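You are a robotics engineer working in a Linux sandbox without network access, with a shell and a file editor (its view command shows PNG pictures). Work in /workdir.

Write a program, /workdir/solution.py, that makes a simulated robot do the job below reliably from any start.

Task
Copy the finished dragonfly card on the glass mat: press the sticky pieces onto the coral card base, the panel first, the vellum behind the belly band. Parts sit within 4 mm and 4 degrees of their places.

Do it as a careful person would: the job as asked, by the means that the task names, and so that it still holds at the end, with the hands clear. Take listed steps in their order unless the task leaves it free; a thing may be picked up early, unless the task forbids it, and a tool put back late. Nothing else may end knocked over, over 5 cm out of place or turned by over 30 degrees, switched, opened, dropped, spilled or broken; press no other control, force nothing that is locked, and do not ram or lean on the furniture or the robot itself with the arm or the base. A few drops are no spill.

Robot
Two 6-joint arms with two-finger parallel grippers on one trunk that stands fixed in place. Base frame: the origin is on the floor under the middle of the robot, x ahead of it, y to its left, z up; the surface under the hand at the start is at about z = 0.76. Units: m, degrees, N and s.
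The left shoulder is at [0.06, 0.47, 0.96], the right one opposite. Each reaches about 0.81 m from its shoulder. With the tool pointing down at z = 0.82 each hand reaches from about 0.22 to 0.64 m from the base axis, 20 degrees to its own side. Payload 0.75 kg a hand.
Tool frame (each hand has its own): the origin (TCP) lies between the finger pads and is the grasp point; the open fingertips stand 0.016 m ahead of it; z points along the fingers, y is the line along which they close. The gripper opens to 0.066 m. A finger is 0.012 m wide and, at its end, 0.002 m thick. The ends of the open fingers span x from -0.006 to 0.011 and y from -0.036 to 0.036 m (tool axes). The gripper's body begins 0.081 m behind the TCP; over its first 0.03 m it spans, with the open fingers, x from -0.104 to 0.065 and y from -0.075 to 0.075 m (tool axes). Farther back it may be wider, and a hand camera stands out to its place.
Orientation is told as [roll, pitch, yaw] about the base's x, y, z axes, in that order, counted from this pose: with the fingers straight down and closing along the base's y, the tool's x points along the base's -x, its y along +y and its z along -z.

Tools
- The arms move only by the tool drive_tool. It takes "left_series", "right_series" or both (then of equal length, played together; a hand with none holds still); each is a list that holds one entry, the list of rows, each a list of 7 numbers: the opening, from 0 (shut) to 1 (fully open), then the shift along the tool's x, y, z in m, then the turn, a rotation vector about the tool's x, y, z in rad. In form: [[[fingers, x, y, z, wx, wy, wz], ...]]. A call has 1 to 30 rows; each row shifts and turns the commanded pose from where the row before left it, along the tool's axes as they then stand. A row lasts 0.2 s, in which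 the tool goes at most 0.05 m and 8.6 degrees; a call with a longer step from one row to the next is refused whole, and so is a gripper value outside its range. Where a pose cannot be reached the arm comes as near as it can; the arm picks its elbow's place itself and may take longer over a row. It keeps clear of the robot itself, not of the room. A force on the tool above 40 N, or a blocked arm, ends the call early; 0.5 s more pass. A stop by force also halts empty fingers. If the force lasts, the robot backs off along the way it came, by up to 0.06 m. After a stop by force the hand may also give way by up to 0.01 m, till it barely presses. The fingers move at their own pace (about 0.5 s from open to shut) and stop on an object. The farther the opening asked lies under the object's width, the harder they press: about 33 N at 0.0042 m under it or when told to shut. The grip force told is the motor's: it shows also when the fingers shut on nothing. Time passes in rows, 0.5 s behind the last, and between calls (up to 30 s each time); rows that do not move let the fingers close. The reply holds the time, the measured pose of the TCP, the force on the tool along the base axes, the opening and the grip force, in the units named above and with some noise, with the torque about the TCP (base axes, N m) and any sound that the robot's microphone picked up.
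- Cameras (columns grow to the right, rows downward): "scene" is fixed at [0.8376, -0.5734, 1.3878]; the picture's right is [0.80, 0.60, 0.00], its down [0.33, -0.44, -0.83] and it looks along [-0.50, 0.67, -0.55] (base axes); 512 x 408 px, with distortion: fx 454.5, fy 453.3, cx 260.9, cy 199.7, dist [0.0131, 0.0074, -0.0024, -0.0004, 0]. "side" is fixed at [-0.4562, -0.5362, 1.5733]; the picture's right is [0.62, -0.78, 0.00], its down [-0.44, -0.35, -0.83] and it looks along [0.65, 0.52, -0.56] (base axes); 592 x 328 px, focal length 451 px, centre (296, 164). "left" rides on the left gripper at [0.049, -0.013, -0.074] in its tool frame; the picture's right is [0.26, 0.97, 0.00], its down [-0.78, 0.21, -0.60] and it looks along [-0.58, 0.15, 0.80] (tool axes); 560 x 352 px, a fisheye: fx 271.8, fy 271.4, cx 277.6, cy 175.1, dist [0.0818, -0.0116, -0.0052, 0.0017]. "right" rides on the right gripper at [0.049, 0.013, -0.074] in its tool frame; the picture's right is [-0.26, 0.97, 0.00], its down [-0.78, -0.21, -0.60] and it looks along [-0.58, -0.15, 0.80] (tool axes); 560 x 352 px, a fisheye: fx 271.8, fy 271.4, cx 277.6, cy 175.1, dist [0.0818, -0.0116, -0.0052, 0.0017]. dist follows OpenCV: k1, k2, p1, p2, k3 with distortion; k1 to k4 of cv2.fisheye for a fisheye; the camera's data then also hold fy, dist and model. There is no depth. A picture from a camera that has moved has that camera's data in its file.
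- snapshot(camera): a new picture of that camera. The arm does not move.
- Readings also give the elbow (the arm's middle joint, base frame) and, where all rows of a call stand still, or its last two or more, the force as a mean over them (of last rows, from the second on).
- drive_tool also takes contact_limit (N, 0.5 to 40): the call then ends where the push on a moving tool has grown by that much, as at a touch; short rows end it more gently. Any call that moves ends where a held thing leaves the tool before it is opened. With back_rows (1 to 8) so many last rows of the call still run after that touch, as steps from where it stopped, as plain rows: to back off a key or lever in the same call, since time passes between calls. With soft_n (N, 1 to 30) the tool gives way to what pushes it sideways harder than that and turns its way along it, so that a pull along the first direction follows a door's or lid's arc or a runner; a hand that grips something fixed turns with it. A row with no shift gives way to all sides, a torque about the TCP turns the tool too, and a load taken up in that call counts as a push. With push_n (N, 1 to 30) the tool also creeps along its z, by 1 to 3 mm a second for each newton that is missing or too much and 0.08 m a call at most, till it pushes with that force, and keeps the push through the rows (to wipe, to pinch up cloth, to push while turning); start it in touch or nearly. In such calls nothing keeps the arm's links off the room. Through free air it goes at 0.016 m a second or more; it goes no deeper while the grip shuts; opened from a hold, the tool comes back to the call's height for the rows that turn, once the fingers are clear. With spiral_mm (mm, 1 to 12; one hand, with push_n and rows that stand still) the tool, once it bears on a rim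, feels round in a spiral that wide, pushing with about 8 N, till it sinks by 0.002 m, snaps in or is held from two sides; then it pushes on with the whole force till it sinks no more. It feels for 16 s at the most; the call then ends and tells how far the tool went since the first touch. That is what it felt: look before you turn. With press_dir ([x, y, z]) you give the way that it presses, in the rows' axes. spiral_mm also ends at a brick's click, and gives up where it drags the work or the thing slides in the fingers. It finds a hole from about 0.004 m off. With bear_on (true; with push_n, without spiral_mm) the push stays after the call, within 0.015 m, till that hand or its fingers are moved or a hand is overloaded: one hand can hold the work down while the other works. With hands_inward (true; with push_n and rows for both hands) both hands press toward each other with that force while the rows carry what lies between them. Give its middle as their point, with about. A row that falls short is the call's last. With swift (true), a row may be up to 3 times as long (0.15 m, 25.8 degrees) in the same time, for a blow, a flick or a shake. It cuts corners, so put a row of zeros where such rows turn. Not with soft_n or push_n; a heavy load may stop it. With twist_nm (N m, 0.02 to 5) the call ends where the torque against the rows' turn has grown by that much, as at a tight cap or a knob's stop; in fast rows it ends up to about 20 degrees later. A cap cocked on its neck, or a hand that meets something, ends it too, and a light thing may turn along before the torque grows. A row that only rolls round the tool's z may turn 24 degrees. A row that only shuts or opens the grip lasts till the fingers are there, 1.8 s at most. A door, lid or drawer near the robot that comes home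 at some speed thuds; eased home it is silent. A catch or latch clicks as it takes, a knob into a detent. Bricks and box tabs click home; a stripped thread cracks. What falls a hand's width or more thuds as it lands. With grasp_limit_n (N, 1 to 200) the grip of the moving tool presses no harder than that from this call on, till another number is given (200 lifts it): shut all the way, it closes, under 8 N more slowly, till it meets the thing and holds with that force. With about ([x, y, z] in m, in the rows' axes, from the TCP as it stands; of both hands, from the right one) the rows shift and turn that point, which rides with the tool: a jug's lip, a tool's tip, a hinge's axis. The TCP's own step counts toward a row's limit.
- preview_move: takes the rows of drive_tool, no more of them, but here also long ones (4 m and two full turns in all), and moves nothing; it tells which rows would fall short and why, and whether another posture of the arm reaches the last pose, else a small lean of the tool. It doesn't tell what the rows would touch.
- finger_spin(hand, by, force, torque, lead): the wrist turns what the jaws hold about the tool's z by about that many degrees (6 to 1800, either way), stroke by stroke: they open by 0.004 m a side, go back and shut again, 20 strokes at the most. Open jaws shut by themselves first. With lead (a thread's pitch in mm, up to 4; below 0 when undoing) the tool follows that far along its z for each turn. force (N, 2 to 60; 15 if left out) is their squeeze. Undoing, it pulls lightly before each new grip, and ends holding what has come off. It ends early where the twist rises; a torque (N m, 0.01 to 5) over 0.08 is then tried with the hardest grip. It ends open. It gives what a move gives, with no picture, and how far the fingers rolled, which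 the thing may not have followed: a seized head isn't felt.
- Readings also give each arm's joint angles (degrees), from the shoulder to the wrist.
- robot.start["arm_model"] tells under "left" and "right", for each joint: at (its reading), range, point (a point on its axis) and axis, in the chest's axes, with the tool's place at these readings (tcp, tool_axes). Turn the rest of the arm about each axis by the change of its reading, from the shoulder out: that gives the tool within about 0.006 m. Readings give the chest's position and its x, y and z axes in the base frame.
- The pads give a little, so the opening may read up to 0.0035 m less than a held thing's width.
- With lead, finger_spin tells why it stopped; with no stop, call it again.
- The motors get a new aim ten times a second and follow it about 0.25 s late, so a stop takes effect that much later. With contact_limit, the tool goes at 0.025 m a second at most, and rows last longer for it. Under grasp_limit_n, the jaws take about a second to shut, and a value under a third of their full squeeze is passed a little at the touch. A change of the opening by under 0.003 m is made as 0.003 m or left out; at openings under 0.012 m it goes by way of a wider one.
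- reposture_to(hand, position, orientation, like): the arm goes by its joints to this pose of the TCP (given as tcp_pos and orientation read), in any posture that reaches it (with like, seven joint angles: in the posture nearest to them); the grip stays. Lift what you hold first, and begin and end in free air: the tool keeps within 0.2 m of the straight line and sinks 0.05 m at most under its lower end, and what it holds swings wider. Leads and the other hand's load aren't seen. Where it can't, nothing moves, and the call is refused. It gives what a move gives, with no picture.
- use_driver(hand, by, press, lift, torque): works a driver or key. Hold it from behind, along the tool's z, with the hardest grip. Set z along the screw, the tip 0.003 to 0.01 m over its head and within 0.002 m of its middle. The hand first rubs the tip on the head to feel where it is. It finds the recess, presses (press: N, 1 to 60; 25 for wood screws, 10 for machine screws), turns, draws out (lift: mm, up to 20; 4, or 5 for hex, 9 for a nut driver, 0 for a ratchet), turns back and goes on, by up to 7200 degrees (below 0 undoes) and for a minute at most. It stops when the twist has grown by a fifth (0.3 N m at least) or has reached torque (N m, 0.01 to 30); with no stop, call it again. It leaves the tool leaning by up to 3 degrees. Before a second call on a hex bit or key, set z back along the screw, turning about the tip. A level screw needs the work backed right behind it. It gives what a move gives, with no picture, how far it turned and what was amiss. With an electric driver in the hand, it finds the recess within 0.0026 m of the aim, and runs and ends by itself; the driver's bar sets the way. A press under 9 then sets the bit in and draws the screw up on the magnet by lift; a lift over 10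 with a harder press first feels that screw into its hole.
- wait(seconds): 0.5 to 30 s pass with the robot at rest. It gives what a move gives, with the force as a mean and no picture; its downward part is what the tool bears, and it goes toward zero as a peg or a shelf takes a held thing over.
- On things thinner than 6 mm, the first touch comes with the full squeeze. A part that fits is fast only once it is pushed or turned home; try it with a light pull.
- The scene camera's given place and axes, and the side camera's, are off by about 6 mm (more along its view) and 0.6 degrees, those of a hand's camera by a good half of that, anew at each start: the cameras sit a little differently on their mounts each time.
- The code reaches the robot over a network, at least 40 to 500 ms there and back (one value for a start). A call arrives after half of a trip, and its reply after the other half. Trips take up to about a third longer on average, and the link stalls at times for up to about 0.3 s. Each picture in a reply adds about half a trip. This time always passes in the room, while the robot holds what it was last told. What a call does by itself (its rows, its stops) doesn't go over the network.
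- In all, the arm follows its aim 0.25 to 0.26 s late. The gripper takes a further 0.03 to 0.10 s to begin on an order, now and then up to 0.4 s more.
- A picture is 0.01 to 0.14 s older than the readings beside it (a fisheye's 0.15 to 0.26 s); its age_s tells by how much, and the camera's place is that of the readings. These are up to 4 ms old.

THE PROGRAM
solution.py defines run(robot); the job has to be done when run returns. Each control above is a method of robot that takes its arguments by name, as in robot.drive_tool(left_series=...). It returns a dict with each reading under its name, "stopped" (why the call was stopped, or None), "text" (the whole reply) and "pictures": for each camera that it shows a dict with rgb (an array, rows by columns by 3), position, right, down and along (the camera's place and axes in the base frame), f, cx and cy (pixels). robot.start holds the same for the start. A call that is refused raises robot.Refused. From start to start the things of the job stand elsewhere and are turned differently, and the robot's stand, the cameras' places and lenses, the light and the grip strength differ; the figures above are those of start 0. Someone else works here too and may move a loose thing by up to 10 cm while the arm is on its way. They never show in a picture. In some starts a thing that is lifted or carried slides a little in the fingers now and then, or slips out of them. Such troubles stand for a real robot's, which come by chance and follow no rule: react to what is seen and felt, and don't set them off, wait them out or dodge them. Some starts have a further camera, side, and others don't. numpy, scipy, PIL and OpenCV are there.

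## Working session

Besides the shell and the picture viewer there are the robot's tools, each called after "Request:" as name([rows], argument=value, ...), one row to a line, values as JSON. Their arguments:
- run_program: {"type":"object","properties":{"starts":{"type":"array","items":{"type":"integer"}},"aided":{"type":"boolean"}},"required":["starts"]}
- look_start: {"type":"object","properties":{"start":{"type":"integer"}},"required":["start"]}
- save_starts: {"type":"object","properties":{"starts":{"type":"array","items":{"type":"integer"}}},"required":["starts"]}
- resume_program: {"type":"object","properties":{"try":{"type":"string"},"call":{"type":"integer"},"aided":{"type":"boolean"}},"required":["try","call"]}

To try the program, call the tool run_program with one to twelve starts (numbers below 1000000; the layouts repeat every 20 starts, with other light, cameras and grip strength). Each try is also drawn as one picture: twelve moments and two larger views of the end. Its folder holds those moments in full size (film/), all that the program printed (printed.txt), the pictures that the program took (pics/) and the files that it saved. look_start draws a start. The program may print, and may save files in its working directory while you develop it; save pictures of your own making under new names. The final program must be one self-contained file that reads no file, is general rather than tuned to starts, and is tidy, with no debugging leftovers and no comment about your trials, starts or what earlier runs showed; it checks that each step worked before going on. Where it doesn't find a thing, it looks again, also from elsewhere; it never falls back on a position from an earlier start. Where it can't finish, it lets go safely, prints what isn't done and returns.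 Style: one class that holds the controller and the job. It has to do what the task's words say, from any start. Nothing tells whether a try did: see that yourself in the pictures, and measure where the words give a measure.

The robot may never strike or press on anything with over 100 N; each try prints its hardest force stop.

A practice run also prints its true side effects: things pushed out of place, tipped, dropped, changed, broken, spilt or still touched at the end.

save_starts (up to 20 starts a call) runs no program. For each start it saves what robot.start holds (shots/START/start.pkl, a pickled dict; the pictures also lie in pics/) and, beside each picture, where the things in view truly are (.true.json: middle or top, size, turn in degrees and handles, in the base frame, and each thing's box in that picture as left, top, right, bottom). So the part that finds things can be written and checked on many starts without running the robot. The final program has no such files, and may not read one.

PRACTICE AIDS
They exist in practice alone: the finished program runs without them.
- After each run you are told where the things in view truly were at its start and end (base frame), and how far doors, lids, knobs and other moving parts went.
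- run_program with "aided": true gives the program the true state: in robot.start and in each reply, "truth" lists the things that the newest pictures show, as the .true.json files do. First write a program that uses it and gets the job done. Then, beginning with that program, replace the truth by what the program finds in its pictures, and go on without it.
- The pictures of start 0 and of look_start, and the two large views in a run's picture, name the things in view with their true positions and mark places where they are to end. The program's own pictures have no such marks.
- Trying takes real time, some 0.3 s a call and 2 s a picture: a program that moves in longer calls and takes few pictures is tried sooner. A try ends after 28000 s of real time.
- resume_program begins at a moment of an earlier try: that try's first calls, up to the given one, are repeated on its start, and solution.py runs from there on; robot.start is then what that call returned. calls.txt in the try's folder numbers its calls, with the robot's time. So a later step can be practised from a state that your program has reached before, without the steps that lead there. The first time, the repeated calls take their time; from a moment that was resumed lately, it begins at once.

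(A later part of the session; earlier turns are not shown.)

```bash
cd /workdir; wc job.py; cat job.py | sed -n 1,420p
```

```text
 1216  7670 67369 job.py
"""Assemble the dragonfly card: the panel goes on with the left hand, the toppers with the right.

The joints read some degrees off and stick, so the hand cameras lead: each picture is fitted to the known
outlines, and one Kalman filter tracks the joints' offsets, the cameras' mounts and the poses of all things.
A thing's frame lies in the middle of its top face, x to the robot's right and y away from it.
A hand's frame has the tool's axes and lies at the corner of the fingertips that leads when the hand leans.
"""
from contextlib import contextmanager, suppress
from itertools import product
from types import SimpleNamespace

import cv2
import numpy as np
from numpy.linalg import inv, norm
from scipy.optimize import lsq_linear
from scipy.spatial.transform import Rotation

MM, DEG = 0.001, np.pi / 180
HANDS = ('left', 'right')
JOINTS = [0, 1, 3, 4, 5, 6]
SHOULDER = np.eye(6)[1]
EASY_RANGE = np.radians([(-100, 100), (-60, 67), (30, 165), (-170, 170), (15, 120), (-172, 172)])
MISS_WEIGHT = np.array([100, 100, 100, 1, 1, 5])
STIFFNESS = np.array([43, 130, 227, 10, 37, 10])
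TIP = np.array([-1.7, 0, 15.6]) * MM
PAD_MIDDLE = 5.1 * MM
FULL_OPENING = 66 * MM
HOUSING = np.array([(-102, -75, -97), (-102, 75, -97)]) * MM

MAT_TOP, BOARD_TOP, CARD_TOP, POST_TOP, PANEL_TOP = 0.760, 0.768, 0.778, 0.7818, 0.800
CROSSING, LOOKOUT, PARKED = 0.806, 0.960, 0.990
PANEL_WIDTH, PANEL_THICKNESS, PANEL_OVERHANG = 123 * MM, 2 * MM, 12 * MM
PANEL_TILT = 32 * DEG
PLATFORM_SCALE = 1.13
PRESS_FORCE, GRIP_FORCE, HOLD_FORCE = 8, 5, 10
TRIES, TIGHTEST, LOOSEST, TOLERANCE = 14, 2.5, 3.6, 4

# Outlines of the die-cuts in tenths of a millimetre, counter-clockwise round their middles.
BUTTERFLY = """-44,124 -70,103 -84,74 -78,46 -54,12 -59,8 -92,11 -109,2 -120,-15 -126,-37 -110,-58 -86,-68
    -70,-67 -46,-52 -40,-53 -34,-63 -36,-85 -32,-101 -13,-119 12,-124 34,-109 42,-90 41,-68 24,-40 32,-36
    74,-44 100,-36 118,-16 126,6 126,25 112,44 80,60 64,60 22,41 18,47 22,78 10,100 -18,120"""
SMALL_DRAGONFLY = """193,136 180,141 142,140 106,123 65,91 29,50 21,49 4,64 -16,60 -22,50 -20,33 -25,26
    -100,32 -143,22 -168,9 -192,-18 -194,-35 -179,-47 -149,-55 -125,-55 -84,-46 -81,-53 -99,-83 -103,-123
    -95,-139 -80,-141 -50,-128 -30,-110 -6,-62 -3,-34 5,-28 12,-34 40,-96 51,-133 60,-141 74,-141 82,-133
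    82,-121 70,-105 35,-29 35,-13 44,-13 84,-37 126,-46 181,-38 192,-31 194,-22 173,1 146,14 99,21 38,11
    32,25 41,31 109,46 149,68 187,109"""
LARGE_DRAGONFLY = """-249,256 -255,228 -253,209 -238,166 -216,130 -252,115 -263,99 -256,88 -238,76 -221,72
    -217,64 -275,43 -293,27 -293,15 -281,2 -250,-15 -212,-25 -176,-27 -173,-34 -180,-49 -172,-57 -150,-59
    -126,-54 -80,-24 -70,-27 -136,-212 -154,-233 -156,-247 -148,-261 -128,-267 -111,-257 -108,-227 -44,-62
    -38,-57 -30,-62 -27,-81 -17,-100 14,-123 34,-120 42,-104 41,-85 48,-81 98,-118 151,-137 173,-138
    211,-128 213,-117 205,-86 209,-82 241,-83 248,-77 243,-63 211,-28 273,-3 293,19 283,47 265,67 231,89
    170,105 87,96 10,71 5,79 23,90 32,105 25,132 11,141 -3,142 -19,135 -30,120 -38,119 -82,198 -126,241
    -153,256 -187,266 -223,267"""

# The pearls on the panel, in mm from its middle.
PEARLS = [(-2.4, -12.7), (23.9, -5.1), (-53.3, 2.2), (-9.2, 23.4), (52, 30.7), (17, 31.9), (-47.8, 52), (-1.1, 76.1)]

# The parts in the order of work, in mm and degrees. colours: mixes of red, green and blue that are higher inside
# the outline than outside; place: the top's middle on the model card; spots: where to press; seat: the post on
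# the topper board; grip: x, y and turn; width and depth: of that grip; droop: how far it hangs down when held;
# overlaps: the patterned parts that it comes to lie on.
PALE_PINK = [(-0.4, 1, 0), (1, -0.7, 0)]
PARTS = {
    'panel': dict(outline=(123, 173), colours=[(1, -1, 0)], thickness=2, place=(0, 0, 2),
                  spots=[(0, 0), (0, 60), (0, -60)]),
    'vellum': dict(outline=(123, 27), colours=PALE_PINK, thickness=0.4, place=(0, -44, 2.5),
                   spots=[(0, 0), (-25, 0), (-50, 0), (25, 0), (50, 0)],
                   seat=(0, -75), grip=(26, 0, 0), width=27, depth=8.5, droop=55),
    'band': dict(outline=(123, 27), colours=[(0.1, -1, 0.6)], thickness=0.7, place=(0, -44, 3.2),
                 spots=[(0, 0), (-40, 0), (40, 0)], seat=(0, -20), grip=(0, 0, 0), width=26.5, depth=3.5),
    'large dragonfly': dict(outline=LARGE_DRAGONFLY, colours=PALE_PINK, thickness=4, place=(-28.5, -28.2, 6.8),
                            spots=[(-3, 5)], seat=(-52, 56), grip=(-4, -4.8, -23.5), width=46.5, depth=5.5,
                            overlaps=['band']),
    'label': dict(outline=(55, 13.5), colours=[(-0.75, 0.5, 0.5), (1.5, -2.5, 1.5)], thickness=2.5,
                  place=(34.2, 48.7, 4.5), spots=[(0, 0)], seat=(55, 35), grip=(0, 0, 0), width=13, depth=4),
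    'small dragonfly': dict(outline=SMALL_DRAGONFLY, colours=PALE_PINK, thickness=4, place=(32, 11.9, 6),
                            spots=[(3, -1)], seat=(52, 84), grip=(2.9, -3.3, 22.5), width=22.5, depth=5),
    'butterfly': dict(outline=BUTTERFLY, colours=PALE_PINK, thickness=4, place=(-30.6, 57.1, 6),
                      spots=[(0, 1)], seat=(98, -50), grip=(-0.3, -0.6, -32), width=18.5, depth=5.5),
}
BASES = {
    'card': dict(outline=(133, 181), colours=[(1, -0.5, 0)]),
    'board': dict(outline=(240, 200), colours=[(0, 0, -1)]),
}

# The posts on the topper board: x, y, length and width in mm.
POSTS = [(0, -75, 90, 12), (0, -20, 90, 12), (-55, 62, 22, 12), (55, 35, 40, 9), (55.5, 83, 14, 11), (98, -50, 11, 11)]

# A finger's silhouette as its camera sees it, in mm (the hand's frame, y counted outward from the pad).
FINGER_EDGES = [((9.85, 2.43, -1.09), (17.24, 17.99, -37.46)),
                ((5.54, 0, -0.1), (0.51, 0, -0.5)),
                ((-0.14, -0.05, -1.04), (-14.8, 4.02, -41.55))]
FINGER_MIDDLE = (4.7, 8, -17.6)
FINGER_SHADOW = [(10.2, 2, 0.3), (10.2, 0, 0.3), (0, 0, -0.1), (-14.8, 4, -41.6), (-29.3, 8, -81.6), (-58.3, 8, -115.6),
                 (-58.3, 90, -115.6), (23.7, 90, -50.6), (23.7, 27, -45.6), (17.2, 18, -37.6)]


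def frame(axes, origin):
    return np.vstack([np.column_stack([axes, origin]), [0, 0, 0, 1]])


def rotation(vector):
    return cv2.Rodrigues(np.array(vector, float))[0]


def shift(x=0.0, y=0.0, z=0.0):
    return frame(np.eye(3), [x, y, z])


def turn(x=0.0, y=0.0, z=0.0):
    return frame(rotation([x, y, z]), [0, 0, 0])


def step_of(pose):
    """A pose as shift and rotation vector."""
    return np.r_[pose[:3, 3], Rotation.from_matrix(pose[:3, :3]).as_rotvec()]


def pose_of(step):
    return frame(rotation(step[3:]), step[:3])


def gap(start, goal):
    """The shift and the turn, along the base's axes, from one pose to another."""
    return np.r_[goal[:3, 3] - start[:3, 3], step_of(goal @ inv(start))[3:]]


def carry(pose, points):
    return points @ pose[:3, :3].T + pose[:3, 3]


def unit(vectors):
    return vectors / (norm(vectors, axis=-1, keepdims=True) + 1e-12)


def level(x, y, z):
    """The frame of a thing that lies square to the robot."""
    return shift(x, y, z) @ turn(z=-90 * DEG)


def levelled(pose):
    return shift(*pose[:3, 3]) @ turn(z=np.arctan2(pose[1, 0], pose[0, 0]))


def leaning(hand, angle=30 * DEG):
    """A hand in the frame of what it touches: the fingers close along y and the wrist leans to its own side."""
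    return turn(z=np.pi * (hand == 'left')) @ turn(y=np.pi + angle)


def spread(slide, lift, tilt, spin):
    """The doubt about a flat thing's pose, from millimetres and degrees."""
    return np.array([slide * MM, slide * MM, lift * MM, tilt * DEG, tilt * DEG, spin * DEG])


def eased(count):
    parts = np.linspace(0, 1, count + 1)[1:]
    return parts ** 2 * (3 - 2 * parts)


class CardMaker:
    """A step that goes wrong raises InterruptedError and is tried afresh; a RuntimeError ends the job."""

    def __init__(self, robot):
        self.robot = robot
        self.now = robot.start
        self.arms = {hand: self.make_arm(hand) for hand in HANDS}
        self.things = {}
        self.slots = {}
        self.doubt = np.zeros((0, 0))
        for hand in HANDS:
            self.add_unknown((hand, 'joints'), np.array([1, 1, 1, 3, 3, 3]) * DEG)
            self.add_unknown((hand, 'camera'), np.r_[3 * MM, 3 * MM, 6 * MM, [0.4 * DEG] * 3])
        for name, facts in {**BASES, **PARTS}.items():
            self.add_thing(name, **facts)
        self.add_unknown('fingers', np.zeros(6))
        self.allowance = shift(x=-0.9 * MM)

    # ---------------------------------------------------------------- kinematics

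    def make_arm(self, hand):
        model = self.now['arm_model'][hand]
        chest = np.array(self.now['chest position'])
        picture = self.now['pictures'][hand]
        camera_axes = Rotation.from_matrix(np.transpose([picture['right'], picture['down'], picture['along']]))
        tool_axes = Rotation.from_matrix(np.transpose(model['tool_axes']))
        return SimpleNamespace(
            at=np.radians(model['at'])[JOINTS], limits=np.radians(model['range'])[JOINTS],
            points=np.array(model['point'])[JOINTS] + chest, axes=unit(np.array(model['axis'])[JOINTS]),
            tip=frame(tool_axes.as_matrix(), model['tcp'] + chest) @ shift(*TIP),
            mount=inv(self.reading(hand)) @ frame(camera_axes.as_matrix(), picture['position']), aligned=False,
            offsets=np.zeros(6), aim=self.reading(hand), grip=1.0,
            slack=np.radians([[0, -0.95, -0.55, 0, 0, 0], [0.15, 1.05, 0.33, 0, 0, 0]]).T,
            slack_doubt=np.array([np.diag([0.5, width]) ** 2 for width in (0.1, 0.4, 0.15, 0, 0, 0)]) * DEG ** 2)

    def reading(self, hand):
        axes = Rotation.from_euler('xyz', self.now[hand + '_orientation'], degrees=True).as_matrix() * [-1, 1, -1]
        return frame(axes, self.now[hand + '_tcp_pos']) @ shift(*TIP)

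    def forward(self, hand, angles):
        """The hand's pose at these joint angles, and its Jacobian."""
        arm = self.arms[hand]
        pose, points, axes = np.eye(4), [], []
        for point, axis, angle in zip(arm.points, arm.axes, angles - arm.at):
            points.append(carry(pose, point))
            axes.append(pose[:3, :3] @ axis)
            swing = rotation(axis * angle)
            pose = pose @ frame(swing, point - swing @ point)
        pose = pose @ arm.tip
        return pose, np.hstack([np.cross(axes, pose[:3, 3] - points), axes]).T

    def angles(self, hand):
        """The joint readings, sharpened by the finer reading of the tool's pose."""
        angles = np.radians(self.now[hand + '_joint angles'])[JOINTS]
        pose, jacobian = self.forward(hand, angles)
        weight = np.repeat([7.0, 1.2], 3)
        system = np.vstack([jacobian * weight[:, None], np.eye(6)])
        target = np.r_[gap(pose, self.reading(hand)) * weight, np.zeros(6)]
        return angles + np.linalg.lstsq(system, target, rcond=None)[0]

    def stance(self, hand, angles=None):
        """The hand's true pose and Jacobian at these readings or the present ones, as far as pictures have shown."""
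        return self.forward(hand, (self.angles(hand) if angles is None else angles) + self.arms[hand].offsets)

    def inverse(self, hand, goal, angles=None):
        """The readings that bring the hand nearest to a pose; at the end of a joint's range it tilts."""
        angles = np.clip(self.angles(hand) if angles is None else angles, *EASY_RANGE.T)
        for _ in range(40):
            pose, jacobian = self.stance(hand, angles)
            bounds = np.clip(EASY_RANGE.T - angles, -0.2, 0.2)
            change = lsq_linear(jacobian * MISS_WEIGHT[:, None], gap(pose, goal) * MISS_WEIGHT, bounds, 'bvls').x
            angles = angles + change
            if np.abs(change).max() < 1e-4:
                break
        return angles

    def posture_for(self, hand, goal):
        """The same from the present readings, unless the wrist gets nearer unwound, or wound the other way round."""
        present = self.angles(hand)
        roll = present[3] + present[5]
        others = [np.r_[present[:3], 0, 50 * DEG, angle] for angle in (roll, -np.copysign(np.pi, roll))]
        postures = [self.inverse(hand, goal, seed) for seed in (present, *others)]
        misses = [norm(gap(self.stance(hand, angles)[0], goal) * MISS_WEIGHT) for angles in postures]
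        return postures[np.argmin(misses + np.radians([0, 3, 12]))]

    def nearest(self, hand, goal):
        return self.stance(hand, self.posture_for(hand, goal))[0]

    # ---------------------------------------------------------------- motion

    def command(self, hand, aims, **options):
        arm, rows = self.arms[hand], []
        for aim in aims:
            step = step_of(shift(*TIP) @ inv(arm.aim) @ aim @ shift(*-TIP))
            count = int(max(1, np.ceil(norm(step[:3]) / 0.048), np.ceil(norm(step[3:]) / 0.145)))
            step /= count
            rows += [[arm.grip, *rotation(step[3:] * i).T @ step[:3], *step[3:]] for i in range(count)]
            arm.aim = aim
        for first in range(0, len(rows), 30):
            series = [np.array(rows[first:first + 30]).tolist()]
            self.now = self.robot.drive_tool(**{hand + '_series': series}, **options)
            if self.now['stopped']:
                arm.aim = self.forward(hand, self.aim_for(hand, self.angles(hand), 0))[0]
                arm.slack_doubt[:, 0, 0] += (0.5 * DEG) ** 2
                raise InterruptedError(self.now['stopped'])

    def load_on(self, hand, angles):
        """The shoulder's sag and friction grow with the arm's reach."""
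        reach = norm(self.forward(hand, angles)[1][:2, 0])
        return 1 + SHOULDER * (reach - 0.55) / 0.7

    def aim_for(self, hand, angles, way):
        """A joint rests short of its aim by a sag, and by its friction in the way that it went."""
        arm = self.arms[hand]
        aim = angles + (arm.slack[:, 0] + way * arm.slack[:, 1]) * self.load_on(hand, angles)
        return np.clip(aim, arm.limits[:, 0] + DEG, arm.limits[:, 1] - DEG)

    def follow(self, hand, path, free=True):
        """Lead the joints through a list of readings. In free air they are left relaxed, so that they don't creep."""
        start = mark = self.angles(hand)
        aims, way, run = [], np.zeros(6), np.zeros(6)
        for angles in path:
            moves = np.abs(angles - mark) > 0.03 * DEG
            turned = moves & (np.sign(angles - mark) != way)
            way = np.where(turned, np.sign(angles - mark), way)
            run = np.where(turned, 0, run) + moves * np.abs(angles - mark)
            mark = np.where(moves, angles, mark)
            aims.append(self.aim_for(hand, angles, way))
        aims += [aims[-1]] * 2
        rest = [self.aim_for(hand, path[-1], 0)] * free
        self.command(hand, [self.forward(hand, aim)[0] for aim in aims + rest])
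        if free:
            self.learn_slack(hand, aims[-1], self.angles(hand) - start, way, run)

    def learn_slack(self, hand, aimed, moved, way, run):
        arm, angles = self.arms[hand], self.angles(hand)
        drift = 0.04 * DEG + 0.015 * norm(moved[1:3]) + 0.004 * norm(moved)
        for joint, seen in enumerate((aimed - angles) / self.load_on(hand, angles)):
            sticky = arm.slack[joint, 1] > 0
            crept = run[joint] == 0 and abs(moved[joint]) > 0.2 * DEG
            row = np.array([1, np.sign(moved[joint]) if crept else way[joint]])
            doubt = arm.slack_doubt[joint] + np.diag([1, 0.1 * sticky]) * drift ** 2
            if sticky and run[joint] > 0 and moved[joint] * way[joint] < 0.03 * DEG and abs(moved[joint]) < 0.2 * DEG:
                arm.slack[joint] += np.array([way[joint], 0.5]) * np.clip(run[joint], 0.1 * DEG, 0.2 * DEG) / 2
            elif run[joint] > 0 or crept or not sticky:
                limit = 0.15 * DEG + 0.5 * abs(moved[joint]) if sticky else 2 * DEG
                gain = doubt @ row / (row @ doubt @ row + ((0.08 if sticky else 0.25) * DEG) ** 2)
                arm.slack[joint] += gain * np.clip(seen - row @ arm.slack[joint], -limit, limit)
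                doubt = doubt - np.outer(gain, row @ doubt)
            arm.slack[joint] = np.clip(arm.slack[joint], np.radians([-4, 0.02 * sticky]), np.radians([4, 2.5]))
            arm.slack_doubt[joint] = doubt

    def glide(self, hand, end, pace=30 * MM):
        """Turn each joint evenly, so that the hand goes by about pace a row."""
        start = self.angles(hand)
        count = int(np.abs(end - start).max() * 0.55 / pace) + 2
        self.follow(hand, start + np.outer(eased(count), end - start))

    def trace(self, hand, poses):
        path = [self.angles(hand)]
        for pose in poses:
            path.append(self.inverse(hand, pose, path[-1]))
        self.follow(hand, path[1:])

    def line(self, hand, goal, pace=15 * MM):
        """Go straight, turning as even turns of the joints would; a long way arches where the housing hangs low."""
        start, end = self.angles(hand), self.posture_for(hand, goal)
        first, last = self.stance(hand)[0], self.stance(hand, end)[0]
        if norm(gap(last, goal)[:3]) > 10 * MM:
            raise InterruptedError(f'the {hand} hand cannot reach there')
        way, path = gap(first, last)[:3], []
        room = max(0, norm(way) - 0.08)
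        for part in eased(int(max(norm(way), np.abs(end - start).max() * 0.15) / pace) + 2):
            angles = start + (end - start) * part
            pose = frame(self.stance(hand, angles)[0][:3, :3], first[:3, 3] + way * part)
            arch = np.clip(POST_TOP + 12 * MM - carry(pose, HOUSING)[:, 2].min(), 0, room * part * (1 - part))
            path.append(self.inverse(hand, shift(z=arch) @ pose, angles))
        self.follow(hand, path)

    def cross(self, hand, goal, pace=20 * MM):
        """Go to a pose by a way that clears all that lies on the table."""
        start = self.stance(hand)[0]
        if start[2, 3] < CROSSING - 3 * MM:
            self.rise(hand, CROSSING - start[2, 3])
        self.line(hand, shift(z=max(0, CROSSING - goal[2, 3])) @ goal, pace)
        if goal[2, 3] < CROSSING - 3 * MM:
            self.line(hand, goal, 6 * MM)

    def settle(self, hand, goal, within=1):
        """Trim the hand's pose in free air to so many millimetres and degrees; gives the shift that remains."""
        goal = self.nearest(hand, goal)
        for _ in range(6):
            miss = gap(self.stance(hand)[0], goal)
            if norm(miss[:3]) < within * MM and norm(miss[3:]) < within * DEG:
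                break
            self.line(hand, goal, 4 * MM)
        return norm(gap(self.stance(hand)[0], goal)[:3])

    def rise(self, hand, height, pace=4 * MM):
        self.glide(hand, self.angles(hand) + SHOULDER * height / self.stance(hand)[1][2, 1], pace)

    def alight(self, hand, goal):
        """Come down on a pose, by the shoulder alone once the other joints are trimmed; gives the height left."""
        slack, stalls = self.arms[hand].slack.copy(), []
        for step in range(14):
            angles, end, miss = self.angles(hand), self.inverse(hand, goal), gap(goal, self.stance(hand)[0])
            if norm(miss[:2]) > 15 * MM or np.abs(end - angles).max() > 25 * DEG:
                raise InterruptedError(f'the {hand} hand did not come over its goal')
            height, near = miss[2], miss[2] < 2 * MM
            if height < 0.5 * MM or stalls.count('near') == 2 or stalls.count('high') == 3:
                break
            end[3:] = np.where(np.abs(end - angles)[3:] < 0.7 * DEG, angles[3:], end[3:])
            pose, jacobian = self.stance(hand, end)
            end[:3] += np.linalg.solve(jacobian[:3, :3], gap(pose, goal)[:3])
            astray = (np.abs(end - angles) * np.maximum(norm(jacobian[:3], axis=0), 0.1) > 0.6 * MM) & (SHOULDER == 0)
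            if astray.any() and step < 5 and not near:
                end += SHOULDER * min(height, 5 * MM) / jacobian[2, 1]
                self.glide(hand, np.where(astray | (SHOULDER == 1), end, angles), 3 * MM)
            else:
                self.rise(hand, -height if near else -0.65 * height, 3 * MM)
                if (self.angles(hand) - angles)[1] < (0.03 if near else 0.06) * DEG:
                    stalls.append('near' if near else 'high')
        if not near:
            # The hand is held up by something, which must not be learnt as friction.
            self.arms[hand].slack = slack
        return height

    def bear_down(self, hand, force):
        """Bend each joint's spring by its share of a downward force at the fingertips; gives the way back."""
        angles, jacobian = self.angles(hand), self.stance(hand)[1]
        bend = -force * jacobian[2] / STIFFNESS - SHOULDER * 2 * MM / jacobian[2, 1]
        self.follow(hand, angles + np.outer([0.1, 0.3, 0.6, 1], bend), free=False)
        return angles + np.outer([1, 0.6, 0.3, 0], bend)

    @contextmanager
    def bearing_down(self, hand, force):
        way_back = self.bear_down(hand, force)
        yield
        self.follow(hand, way_back, free=False)
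        self.rise(hand, 12 * MM)

    def set_grip(self, hand, opening, force=200):
        arm = self.arms[hand]
        arm.grip = float(np.clip(opening / FULL_OPENING, 0, 1))
        self.command(hand, [arm.aim], grasp_limit_n=force)
        return self.now[hand + '_gripper_width']

    def open_wide(self, hand):
        if self.arms[hand].grip < 1:
            self.set_grip(hand, FULL_OPENING)

    def reposture(self, hand, goal):
        """Go to a pose by the robot's own move, after which its commanded pose is known exactly."""
        tool = goal @ shift(*-TIP)
        orientation = Rotation.from_matrix(tool[:3, :3] * [-1, 1, -1]).as_euler('xyz', degrees=True)
        like = np.insert(np.degrees(self.inverse(hand, goal)), 2, 0)
        self.now = self.robot.reposture_to(hand=hand, position=tool[:3, 3].tolist(),
                                           orientation=orientation.tolist(), like=like.tolist())
        self.arms[hand].aim = goal

    # ---------------------------------------------------------------- what is known of hands and things
```

View /workdir/runs/064_start129/film.png

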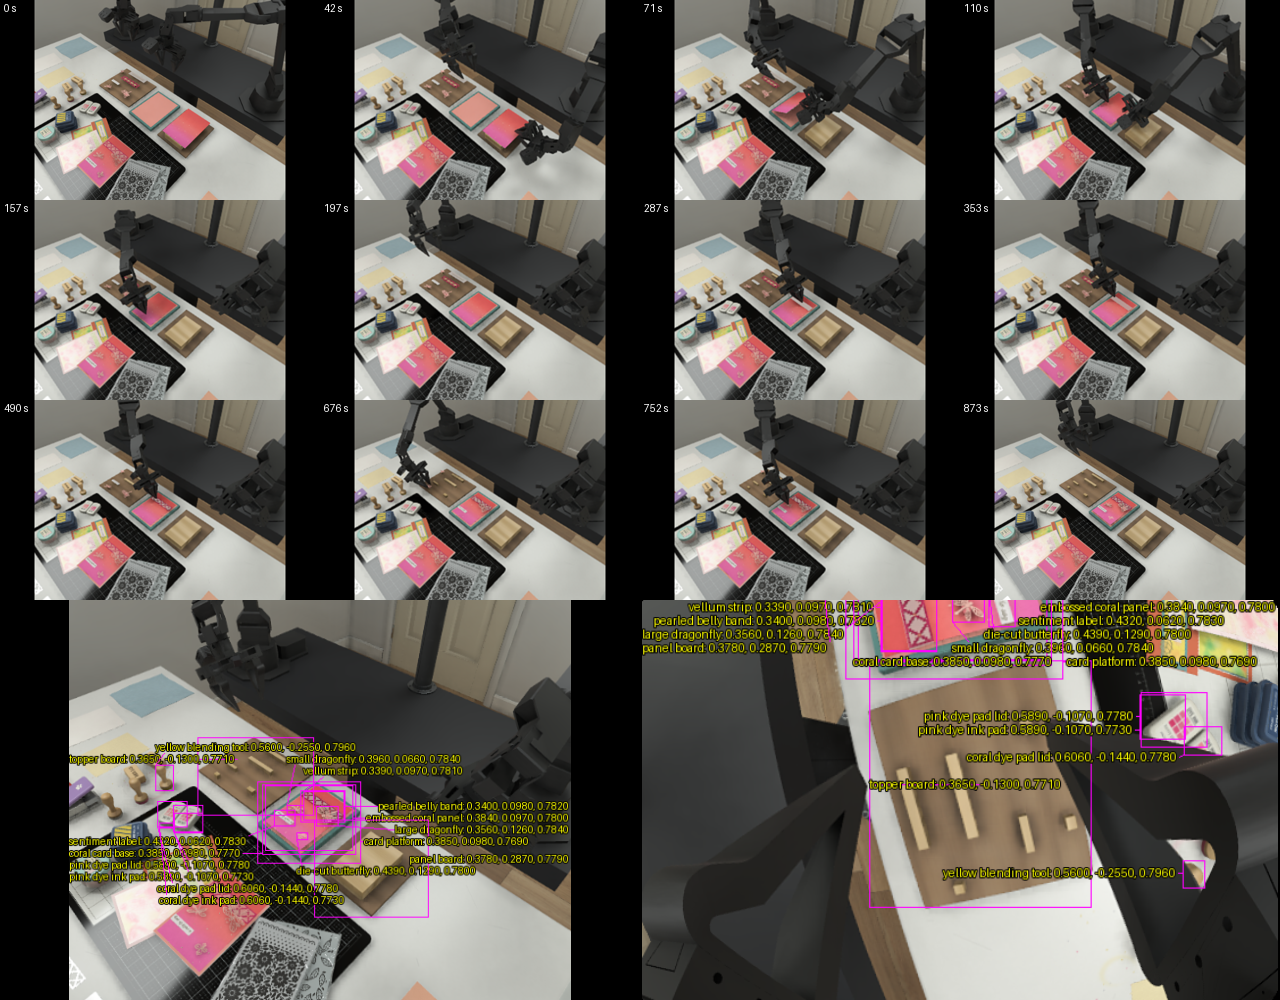

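```bash
cd /workdir; sed -n 420,820p job.py
```

```text
    # ---------------------------------------------------------------- what is known of hands and things

    def add_unknown(self, name, doubt):
        self.slots[name] = slice(len(self.doubt), len(self.doubt) + 6)
        self.doubt = np.pad(self.doubt, (0, 6))
        self.loosen(name, doubt)

    def loosen(self, name, doubt):
        slot = self.slots[name]
        self.doubt[slot, slot] += np.diag(np.square(doubt))

    def add_thing(self, name, outline, colours, thickness=0, place=(0, 0, 0), spots=(), seat=(0, 0), grip=(0, 0, 0),
                  width=0, depth=0, droop=0, overlaps=()):
        if isinstance(outline, str):
            corners = np.array([pair.split(',') for pair in outline.split()], float) * MM / 10
        else:
            corners = np.array([(1, 1), (-1, 1), (-1, -1), (1, -1)]) * outline * MM / 2
        ring = np.vstack([corners, corners[:1]])
        along = np.r_[0, np.cumsum(norm(np.diff(ring, axis=0), axis=1))]
        marks = np.linspace(0, along[-1], 150, endpoint=False) + along[-1] / 300
        before, points, after = (np.column_stack([np.interp(marks + lead, along, ring[:, 0]),
                                                  np.interp(marks + lead, along, ring[:, 1]), 0 * marks])
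                                 for lead in (-0.6 * MM, 0, 0.6 * MM))
        smooth = norm(after - before, axis=1) > 1.1 * MM
        tangents = unit(after - before)[smooth]
        self.things[name] = SimpleNamespace(
            name=name, corners=corners, colours=np.float32(colours), points=points[smooth], tangents=tangents,
            normals=np.cross(tangents, [0, 0, 1]), sides=tangents[:, :2] ** 2,
            thickness=thickness * MM, place=shift(*np.array(place) * MM),
            spots=[shift(x * MM, y * MM) for x, y in spots],
            seat=shift(seat[0] * MM, seat[1] * MM, POST_TOP - BOARD_TOP + thickness * MM),
            grip=shift(grip[0] * MM, grip[1] * MM) @ turn(z=grip[2] * DEG), width=width * MM, depth=depth * MM,
            droop=droop * MM, overlaps=overlaps, reach=6 if width else 13, pose=np.eye(4), holder=None, taken_at=None,
            astray=False, tried=None)
        self.add_unknown(name, np.zeros(6))

    def put(self, name, pose, doubt, holder=None):
        """Start afresh on a thing's pose, which counts from its holder's hand or from the base."""
        slot = self.slots[name]
        self.doubt[slot, :] = self.doubt[:, slot] = 0
        self.loosen(name, doubt)
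        self.things[name].pose, self.things[name].holder = pose, holder

    def where(self, name):
        thing = self.things[name]
        return self.stance(thing.holder)[0] @ thing.pose if thing.holder else thing.pose

    def place_of(self, name):
        return self.where('card') @ self.things[name].place

    def laid_flat(self, name):
        """A part's pose, made level and brought to the height of its place."""
        pose = levelled(self.where(name))
        return shift(z=self.place_of(name)[2, 3] - pose[2, 3]) @ pose

    def over_card(self, name):
        middle = (inv(self.where('card')) @ self.where(name))[:2, 3]
        return np.all(np.abs(middle) < self.things['card'].corners[0] + 12 * MM)

    def in_place(self, name, within):
        """Whether a part lies within so many millimetres and degrees of its place."""
        miss = step_of(inv(self.place_of(name)) @ self.where(name))
        return norm(miss[:2]) < within * MM and abs(miss[5]) < within * DEG

    def correct(self, change):
        for hand, arm in self.arms.items():
            arm.offsets = arm.offsets + change[self.slots[hand, 'joints']]
            arm.mount = arm.mount @ pose_of(change[self.slots[hand, 'camera']])
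        for name, thing in self.things.items():
            thing.pose = thing.pose @ pose_of(change[self.slots[name]])

    # ---------------------------------------------------------------- seeing

    def snap(self, hand):
        return self.make_view(hand, self.robot.snapshot(camera=hand)['pictures'][hand])

    def make_view(self, hand, picture):
        """A picture with the arms' readings, a mask of what the fingers leave clear, and its shadows lifted."""
        view = SimpleNamespace(hand=hand, lens=picture, rgb=picture['rgb'].astype(np.float32),
                               angles={h: self.angles(h) for h in HANDS}, opening=self.now[hand + '_gripper_width'])
        hidden = np.zeros(view.rgb.shape[:2], np.uint8)
        corners = np.array(FINGER_SHADOW) * MM + [0, view.opening / 2, 0]
        ring = np.linspace(corners, np.roll(corners, -1, axis=0), 8, axis=1).reshape(-1, 3)
        for side in ([1, 1, 1], [1, -1, 1]):
            pixels = self.project(view, carry(inv(self.arms[hand].mount), ring * side))
            cv2.fillPoly(hidden, [np.int32(pixels + 0.5)], 1)
        view.clear = np.float32(1 - cv2.dilate(hidden, np.ones((5, 5))))
        light, share = (cv2.GaussianBlur(image, (0, 0), 8) for image in (view.rgb.max(axis=2) * view.clear, view.clear))
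        view.even = view.rgb * (150 / (light / (share + 1e-3) + 12))[..., None]
        self.loosen((hand, 'joints'), np.array([0.03, 0.03, 0.03, 0.1, 0.1, 0.1]) * DEG)
        return view

    def without(self, view, *names):
        """The same view, with what these things cover left out."""
        clear = view.clear.copy()
        for thing in (self.things[name] for name in names):
            pixels = self.project(view, carry(inv(self.camera(view)) @ self.seen_at(view, thing), thing.points))
            cv2.fillPoly(clear, [np.int32(pixels + 0.5)], 0)
            cv2.polylines(clear, [np.int32(pixels + 0.5)], True, 0, 3)
        return SimpleNamespace(**{**vars(view), 'clear': clear})

    def camera(self, view):
        return self.stance(view.hand, view.angles[view.hand])[0] @ self.arms[view.hand].mount

    def seen_at(self, view, thing):
        return self.stance(thing.holder, view.angles[thing.holder])[0] @ thing.pose if thing.holder else thing.pose

    @staticmethod
    def project(view, points):
        """Pixels of points that are given in the fisheye camera's frame."""
        lens = view.lens
        radius = norm(points[..., :2], axis=-1) + 1e-12
        angle = np.minimum(np.arctan2(radius, points[..., 2]), 1.3)
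        scale = angle * np.polyval([*lens['dist'][::-1], 1], angle ** 2) / radius
        return points[..., :2] * scale[..., None] * [lens['f'], lens['fy']] + [lens['cx'], lens['cy']]

    @staticmethod
    def sample(image, pixels):
        pixels = pixels.astype(np.float32)
        return cv2.remap(image, pixels[..., 0], pixels[..., 1], cv2.INTER_LINEAR)

    @staticmethod
    def mixes(thing):
        """A thing that has gone astray may lie on any ground, so all its colour mixes are tried."""
        return thing.colours if thing.astray else thing.colours[:1]

    def find_edges(self, view, thing, reach):
        """Across each point of the outline, the steepest fall in the thing's colour within reach."""
        pose = inv(self.camera(view)) @ self.seen_at(view, thing)
        pixels, ahead, outward = (self.project(view, carry(pose, thing.points + 1e-4 * lead))
                                  for lead in (0, thing.tangents, thing.normals))
        ahead = unit(ahead - pixels)
        across = ahead[:, ::-1] * [-1, 1]
        across *= np.sign(np.sum(across * (outward - pixels), axis=1, keepdims=True))
        offsets = np.arange(-reach - 1.5, reach + 1.6, 0.5)
        probes = pixels[:, None] + offsets[:, None] * across[:, None]
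        colours = sum(self.sample(view.even, probes + side * ahead[:, None]) for side in (-1, 0, 1)) / 3
        profile = colours @ self.mixes(thing).T
        free = self.sample(view.clear, probes) > 0.99
        if thing.holder and thing.droop:
            free[thing.points[:, 0] < 0] = False
        fall = np.where(free[:, :-4] & free[:, 4:], (profile[:, :-4] - profile[:, 4:]).max(axis=2), np.nan)
        offsets = offsets[2:-2]
        best = np.nan_to_num(fall * np.exp(-0.5 * (offsets / (reach + 1)) ** 2))[:, 1:-1].argmax(axis=1) + 1
        before, peak, after = (fall[np.arange(len(best)), best + i] for i in (-1, 0, 1))
        bulge = 2 * peak - before - after
        found = (peak > 4) & (bulge > 1e-3) & (np.abs(before - after) < 2 * bulge)
        if found.any():
            found &= peak > 0.25 * np.median(peak[found])
        miss = offsets[best][found] + 0.25 * (after - before)[found] / bulge[found]
        return SimpleNamespace(thing=thing, points=thing.points, sides=thing.sides, found=found, miss=miss,
                               across=across[found], pixels=pixels[found] + miss[:, None] * across[found],
                               in_view=np.isfinite(fall[:, len(offsets) // 2]))

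    def find_pearls(self, view, thing, reach):
        """The brightest speck within reach of each pearl on the panel; it counts as ten points of an edge each way."""
        points = np.pad(np.array(PEARLS) * MM, ((0, 0), (0, 1)))
        expected = self.project(view, carry(inv(self.camera(view)) @ self.seen_at(view, thing), points))
        green = cv2.GaussianBlur(view.even[..., 1], (0, 0), 1)
        ring = cv2.circle(np.zeros((13, 13), np.uint8), (6, 6), 6, 1)
        specks = green * view.clear * (green - cv2.dilate(green, ring) > 6)
        steps = np.arange(-reach, reach + 0.1, 0.2)
        probes = np.float32(expected[:, None] + np.dstack(np.meshgrid(steps, steps)).reshape(-1, 2))
        light = cv2.remap(green, probes, None, cv2.INTER_CUBIC) * (self.sample(specks, probes) > 0)
        pixels = probes[np.arange(len(points)), light.argmax(axis=1)]
        which, across = np.repeat(np.arange(len(points)), 20), np.tile(np.eye(2), (10 * len(points), 1))
        found, in_view = (light.max(axis=1) > 0)[which], self.sample(view.clear, expected[None])[0, which] > 0.99
        return SimpleNamespace(thing=thing, points=points[which], sides=across, found=found,
                               miss=norm(pixels - expected, axis=1)[which][found], across=across[found],
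                               pixels=pixels[which][found], in_view=in_view)

    def edge_equations(self, view, edges):
        """How far the found edges lie from the expected ones, and how that hangs on each unknown."""
        camera, pose = self.camera(view), self.seen_at(view, edges.thing)
        points = carry(pose, edges.points[edges.found])
        miss, *nudged = (np.sum((edges.pixels - self.project(view, carry(inv(camera), points + nudge)))
                                * edges.across, axis=1) for nudge in np.vstack([np.zeros(3), 1e-5 * np.eye(3)]))
        slope = (miss - np.array(nudged)).T / 1e-5

        def about(origin, axes):
            return np.hstack([slope @ axes, np.cross(points - origin[:3, 3], slope) @ axes])

        rows = np.zeros((len(points), len(self.doubt)))
        rows[:, self.slots[edges.thing.name]] += about(pose, pose[:3, :3])
        rows[:, self.slots[view.hand, 'camera']] -= about(camera, camera[:3, :3])
        for hand, sign in ((view.hand, -1), (edges.thing.holder, 1)):
            if hand:
                tool, jacobian = self.stance(hand, view.angles[hand])
                rows[:, self.slots[hand, 'joints']] += sign * about(tool, np.eye(3)) @ jacobian
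        return rows, miss

    @staticmethod
    def support(edges, whole):
        """The share of the visible outline that the picture bears out, along the worse of the thing's two axes.

        Unless the whole pose is asked for, an axis whose edges are out of sight is left out.
        """
        hits = np.zeros(len(edges.points))
        hits[edges.found] = np.abs(edges.miss) < 0.9
        seen, least = edges.in_view @ edges.sides, np.maximum(0.2 * edges.sides.sum(axis=0), 6)
        shares = hits @ edges.sides / np.maximum(seen, least)
        return shares[whole | (seen >= least)].min(initial=shares.max())

    def shows_pattern(self, view, thing):
        """Lattice and lettering tell the band and the label from plain strips, and brightness from the mat's grid."""
        inside = thing.points * np.array([[(0.8, 0.6, 0)], [(0.8, 0.3, 0)], [(0.8, 0, 0)]])
        pixels = self.project(view, carry(inv(self.camera(view)) @ self.seen_at(view, thing), inside))
        clear, light = self.sample(view.clear, pixels) > 0.99, view.rgb.max(axis=2)
        shades, lights = (self.sample(image, pixels)[clear] for image in (view.even[..., 1], light))
        return (clear.any() and np.ptp(np.percentile(shades, [10, 90])) > 13
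                and np.median(lights) > 0.2 * np.percentile(light, 95))

    def fit(self, view, thing, reach=6, share=0.55, whole=False):
        """Fit hands and things to one outline (an iterated Kalman step); undone if the outline isn't there."""
        # The right camera sees the panel over the card, against which its edges hardly show.
        find = self.find_pearls if (view.hand, thing.name) == ('right', 'panel') else self.find_edges
        arms = [(arm, arm.offsets, arm.mount) for arm in self.arms.values()]
        poses = [(other, other.pose) for other in self.things.values()]
        total = np.zeros(len(self.doubt))
        for span in [r for r in (20, 13, 9, 6, 4, 3, 2, 2) if r <= reach]:
            edges = find(view, thing, span)
            for _ in range(3):
                rows, miss = self.edge_equations(view, edges)
                pull = self.doubt @ (rows.T / (1 + (miss / (0.3 * span)) ** 2) / 0.8 ** 2)
                system = np.eye(len(total)) + pull @ rows
                change = np.linalg.solve(system, pull @ (miss + rows @ total)) - total
                self.correct(change)
                total += change
        patterned = thing.name not in ('band', 'label') or self.shows_pattern(view, thing)
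        if patterned and self.support(find(view, thing, 2), whole) >= share:
            self.doubt = np.linalg.solve(system, self.doubt)
            self.doubt = (self.doubt + self.doubt.T) / 2
            return True
        for arm, offsets, mount in arms:
            arm.offsets, arm.mount = offsets, mount
        for other, pose in poses:
            other.pose = pose
        return False

    def search(self, view, thing, mix, plane, span, swing):
        """Slide and turn the outline over a plane; the three poses at which the picture's edges suit it best."""
        radius = norm(thing.corners, axis=1).max()
        grain = np.clip(radius / 45, 0.6 * MM, 2 * MM)
        size = int(radius / grain) + 2
        xs, ys = (np.arange(-n, n + 1) * grain for n in (np.array(span) / grain).astype(int) + size)
        grid = carry(plane, np.stack([*np.meshgrid(xs, ys), np.zeros((len(ys), len(xs)))], axis=-1))
        pixels = self.project(view, carry(inv(self.camera(view)), grid))
        # The card is told from the panel, which is much like it, by the teal platform round it.
        image = np.minimum(view.even @ [1, -0.85, 0], 0) if thing.name == 'card' else view.even @ mix
        image = cv2.GaussianBlur(self.sample(np.float32(image), pixels), (0, 0), 1.2)
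        clear = np.uint8(self.sample(view.clear, pixels) > 0.99)
        slope = np.dstack(np.gradient(image)[::-1]) * cv2.erode(clear, np.ones((5, 5)))[..., None]
        slope /= norm(slope, axis=2, keepdims=True) + 3
        yaws, scores = np.linspace(-swing, swing, 2 * int(swing * radius / grain / 2.5) + 3), []
        for yaw in yaws:
            cells = np.round(carry(turn(z=yaw), thing.points) / grain).astype(int) + size
            stencil = np.zeros((2 * size + 1, 2 * size + 1, 2), np.float32)
            np.add.at(stencil, (cells[:, 1], cells[:, 0]), -carry(turn(z=yaw), thing.normals)[:, :2] / len(cells))
            scores.append(cv2.matchTemplate(np.float32(slope), stencil, cv2.TM_CCORR))
        turns, scores, poses = yaws[np.argmax(scores, axis=0)], np.max(scores, axis=0), []
        for _ in range(3):
            column, row = cv2.minMaxLoc(scores)[3]
            poses.append(plane @ shift(xs[column + size], ys[row + size]) @ turn(z=turns[row, column]))
            cv2.circle(scores, (column, row), 10, -1, cv2.FILLED)
        return poses

    def discover(self, view, name, planes, span, swing, doubt):
        """Search planes for a thing and fit it, a clear match before a fair one; if none fits, all stays as it was."""
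        thing = self.things[name]
        known = thing.pose, self.doubt.copy()
        finds = [self.search(view, thing, mix, plane, span, swing) for mix, plane in product(self.mixes(thing), planes)]
        poses = [pose for rank in zip(*finds) for pose in rank]
        for share, pose in product((0.95, 0.85, self.fair_share(thing)), poses):
            self.put(name, inv(self.stance(thing.holder)[0]) @ pose if thing.holder else pose, doubt, thing.holder)
            if self.fit(view, thing, thing.reach, share, whole=not thing.holder):
                return True
        thing.pose, self.doubt = known
        return False

    @staticmethod
    def fair_share(thing):
        """Less is asked of a held thing, which the fingers hide."""
        return 0.45 if thing.holder else 0.65

    def align_camera(self, view):
        """Find how the hand's camera sits by the outline of the hand's own fingers before something bright."""
        arm, points, tangents, normals = self.arms[view.hand], [], [], []
        for side in ([1, 1, 1], [1, -1, 1]):
            for start, end in np.array(FINGER_EDGES) * MM:
                line = np.linspace(start, end, int(norm(end - start) / (2.2 * MM)) + 4)
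                points.append((line + [0, view.opening / 2, 0]) * side)
                tangents.append(np.tile(unit(end - start), (len(line), 1)) * side)
                normals.append(unit(line - np.array(FINGER_MIDDLE) * MM) * side)
        fingers = SimpleNamespace(name='fingers', colours=np.float32([(-1, 0, 0)]), points=np.vstack(points),
                                  tangents=np.vstack(tangents), normals=np.vstack(normals),
                                  pose=np.eye(4), holder=view.hand, droop=0, astray=False)
        fingers.sides = np.repeat(np.eye(2), len(fingers.points) // 2, axis=0)
        bare = SimpleNamespace(**{**vars(view), 'even': view.rgb, 'clear': np.ones_like(view.clear)})
        image = cv2.GaussianBlur(np.log(view.rgb.max(axis=2) + 10), (0, 0), 1.5)
        steps = np.arange(-10, 10.1, 1) * MM
        shifts = np.stack(np.meshgrid(steps, steps, 1.8 * steps), axis=-1).reshape(-1, 1, 3)
        inside, outside = (self.sample(image, self.project(view, carry(inv(arm.mount), fingers.points + lead) - shifts))
                           for lead in (-1.5 * MM * fingers.normals, 1.5 * MM * fingers.normals))
        best = shifts[np.tanh(2 * (outside - inside)).sum(axis=1).argmax(), 0]
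        # What earlier pictures have tied to the mount moves along with it.
        slot = self.slots[view.hand, 'camera']
        ties = self.doubt[:, slot][:, :3]
        change = ties @ np.linalg.solve(ties[slot][:3], best)
        self.correct(change)
        arm.aligned = self.fit(bare, fingers, 9, 0.55, whole=True)
        if not arm.aligned:
            self.correct(-change)
        return arm.aligned

    # ---------------------------------------------------------------- finding things

    def held(self):
        return [name for name, thing in self.things.items() if thing.holder]

    def lost(self, name):
        thing = self.things[name]
        return self.now[thing.holder + '_gripper_width'] < max(thing.width - 3 * MM, 0.5 * MM)

    def lookouts(self, hand, y):
        """Views from above, beginning at this place across the table, each with the spot that it looks at."""
        side = 1 if hand == 'left' else -1
        for x, aside in ((0.39, 0), (0.39, 0.1), (0.39, -0.1), (0.45, 0.03), (0.33, -0.03), (0.39, 0.2), (0.39, -0.2)):
            spot = x, side * np.clip(side * y + aside, -0.12, 0.5)
            self.cross(hand, level(spot[0], spot[1] + side * 0.03, LOOKOUT) @ leaning(hand))
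            yield self.without(self.snap(hand), *self.held()), spot

    def survey(self, hand, name, y, height, *apart):
        """Find one of the big flat things anew."""
        for view, spot in self.lookouts(hand, y):
            if self.discover(self.without(view, *apart), name, [level(*spot, height)], (0.18, 0.12), 35 * DEG,
                             spread(10, 0.1, 0.05, 3)):
                if self.arms[hand].aligned:
                    return
                self.cross(hand, shift(z=45 * MM) @ self.where(name) @ leaning(hand))
                if self.align_camera(self.snap(hand)):
                    return self.survey(hand, name, self.where(name)[1, 3], height, *apart)
        raise RuntimeError(f'the {name} is not to be seen')

    def find_card(self):
        self.survey('right', 'card', self.where('card')[1, 3], CARD_TOP)

    def find_board(self):
        self.survey('right', 'board', self.where('card')[1, 3] - 0.24, BOARD_TOP)

    def see_card(self, view, reach=6):
        """The card has a little play on its platform, so it is fitted anew in each view of it."""
        view = self.without(view, *self.held())
        self.loosen('card', spread(0.7, 0, 0, 0.2))
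        if self.fit(view, self.things['card'], reach):
            return True
        self.loosen('card', spread(4, 0, 0, 1))
        return self.fit(view, self.things['card'], 20, 0.8, whole=True)

    def see(self, view, name):
        """Fit a part that lies where it is expected, or near by."""
        thing = self.things[name]
        view = self.without(view, *thing.overlaps)
        span, swing, tilt = {'right': (0.01, 10, 0.5), 'left': (0.045, 20, 2), None: (0.03, 40, 2)}[thing.holder]
        self.loosen(name, spread(1.5, 0.3, 0.2, 1.5))
        return (self.fit(view, thing, thing.reach, self.fair_share(thing), whole=not thing.holder)
                or self.discover(view, name, [self.where(name)], (span, span), swing * DEG,
                                 spread(2, 0.7 * tilt, tilt, 3)))

    def look_at(self, name):
        """Look at a part from close by, and at the card too if it lies there."""
        thing = self.things[name]
        above = shift(z=35 * MM) @ levelled(thing.pose) @ turn(z=step_of(thing.grip)[5] / 2)
        self.cross('right', above @ leaning('right'))
        self.open_wide('right')
        view = self.snap('right')
        if self.over_card(name) and not self.see_card(view):
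            on_card = inv(self.where('card')) @ thing.pose
            self.find_card()
            self.put(name, self.where('card') @ on_card, spread(2, 1, 1, 2))
            raise InterruptedError('the card was not where it had been')
        return self.see(view, name)

    def look_at_seat(self, name):
        self.put(name, self.where('board') @ self.things[name].seat, spread(1.5, 0.3, 0.1, 1.5))
        return self.look_at(name)

    def find_topper(self, name):
        """Look where it was left, then on its post wherever the board now stands, then all over the table."""
        thing = self.things[name]
        if thing.taken_at is None:
            if self.look_at_seat(name):
                return
            self.find_board()
            if self.look_at_seat(name):
                return
        elif not thing.astray and self.look_at(name):
            return
        thing.astray, last_seen = True, thing.pose[:2, 3]
        any_turn = np.pi / 2 if len(thing.corners) == 4 else np.pi
        self.open_wide('right')
        for view, spot in self.lookouts('right', last_seen[1]):
```

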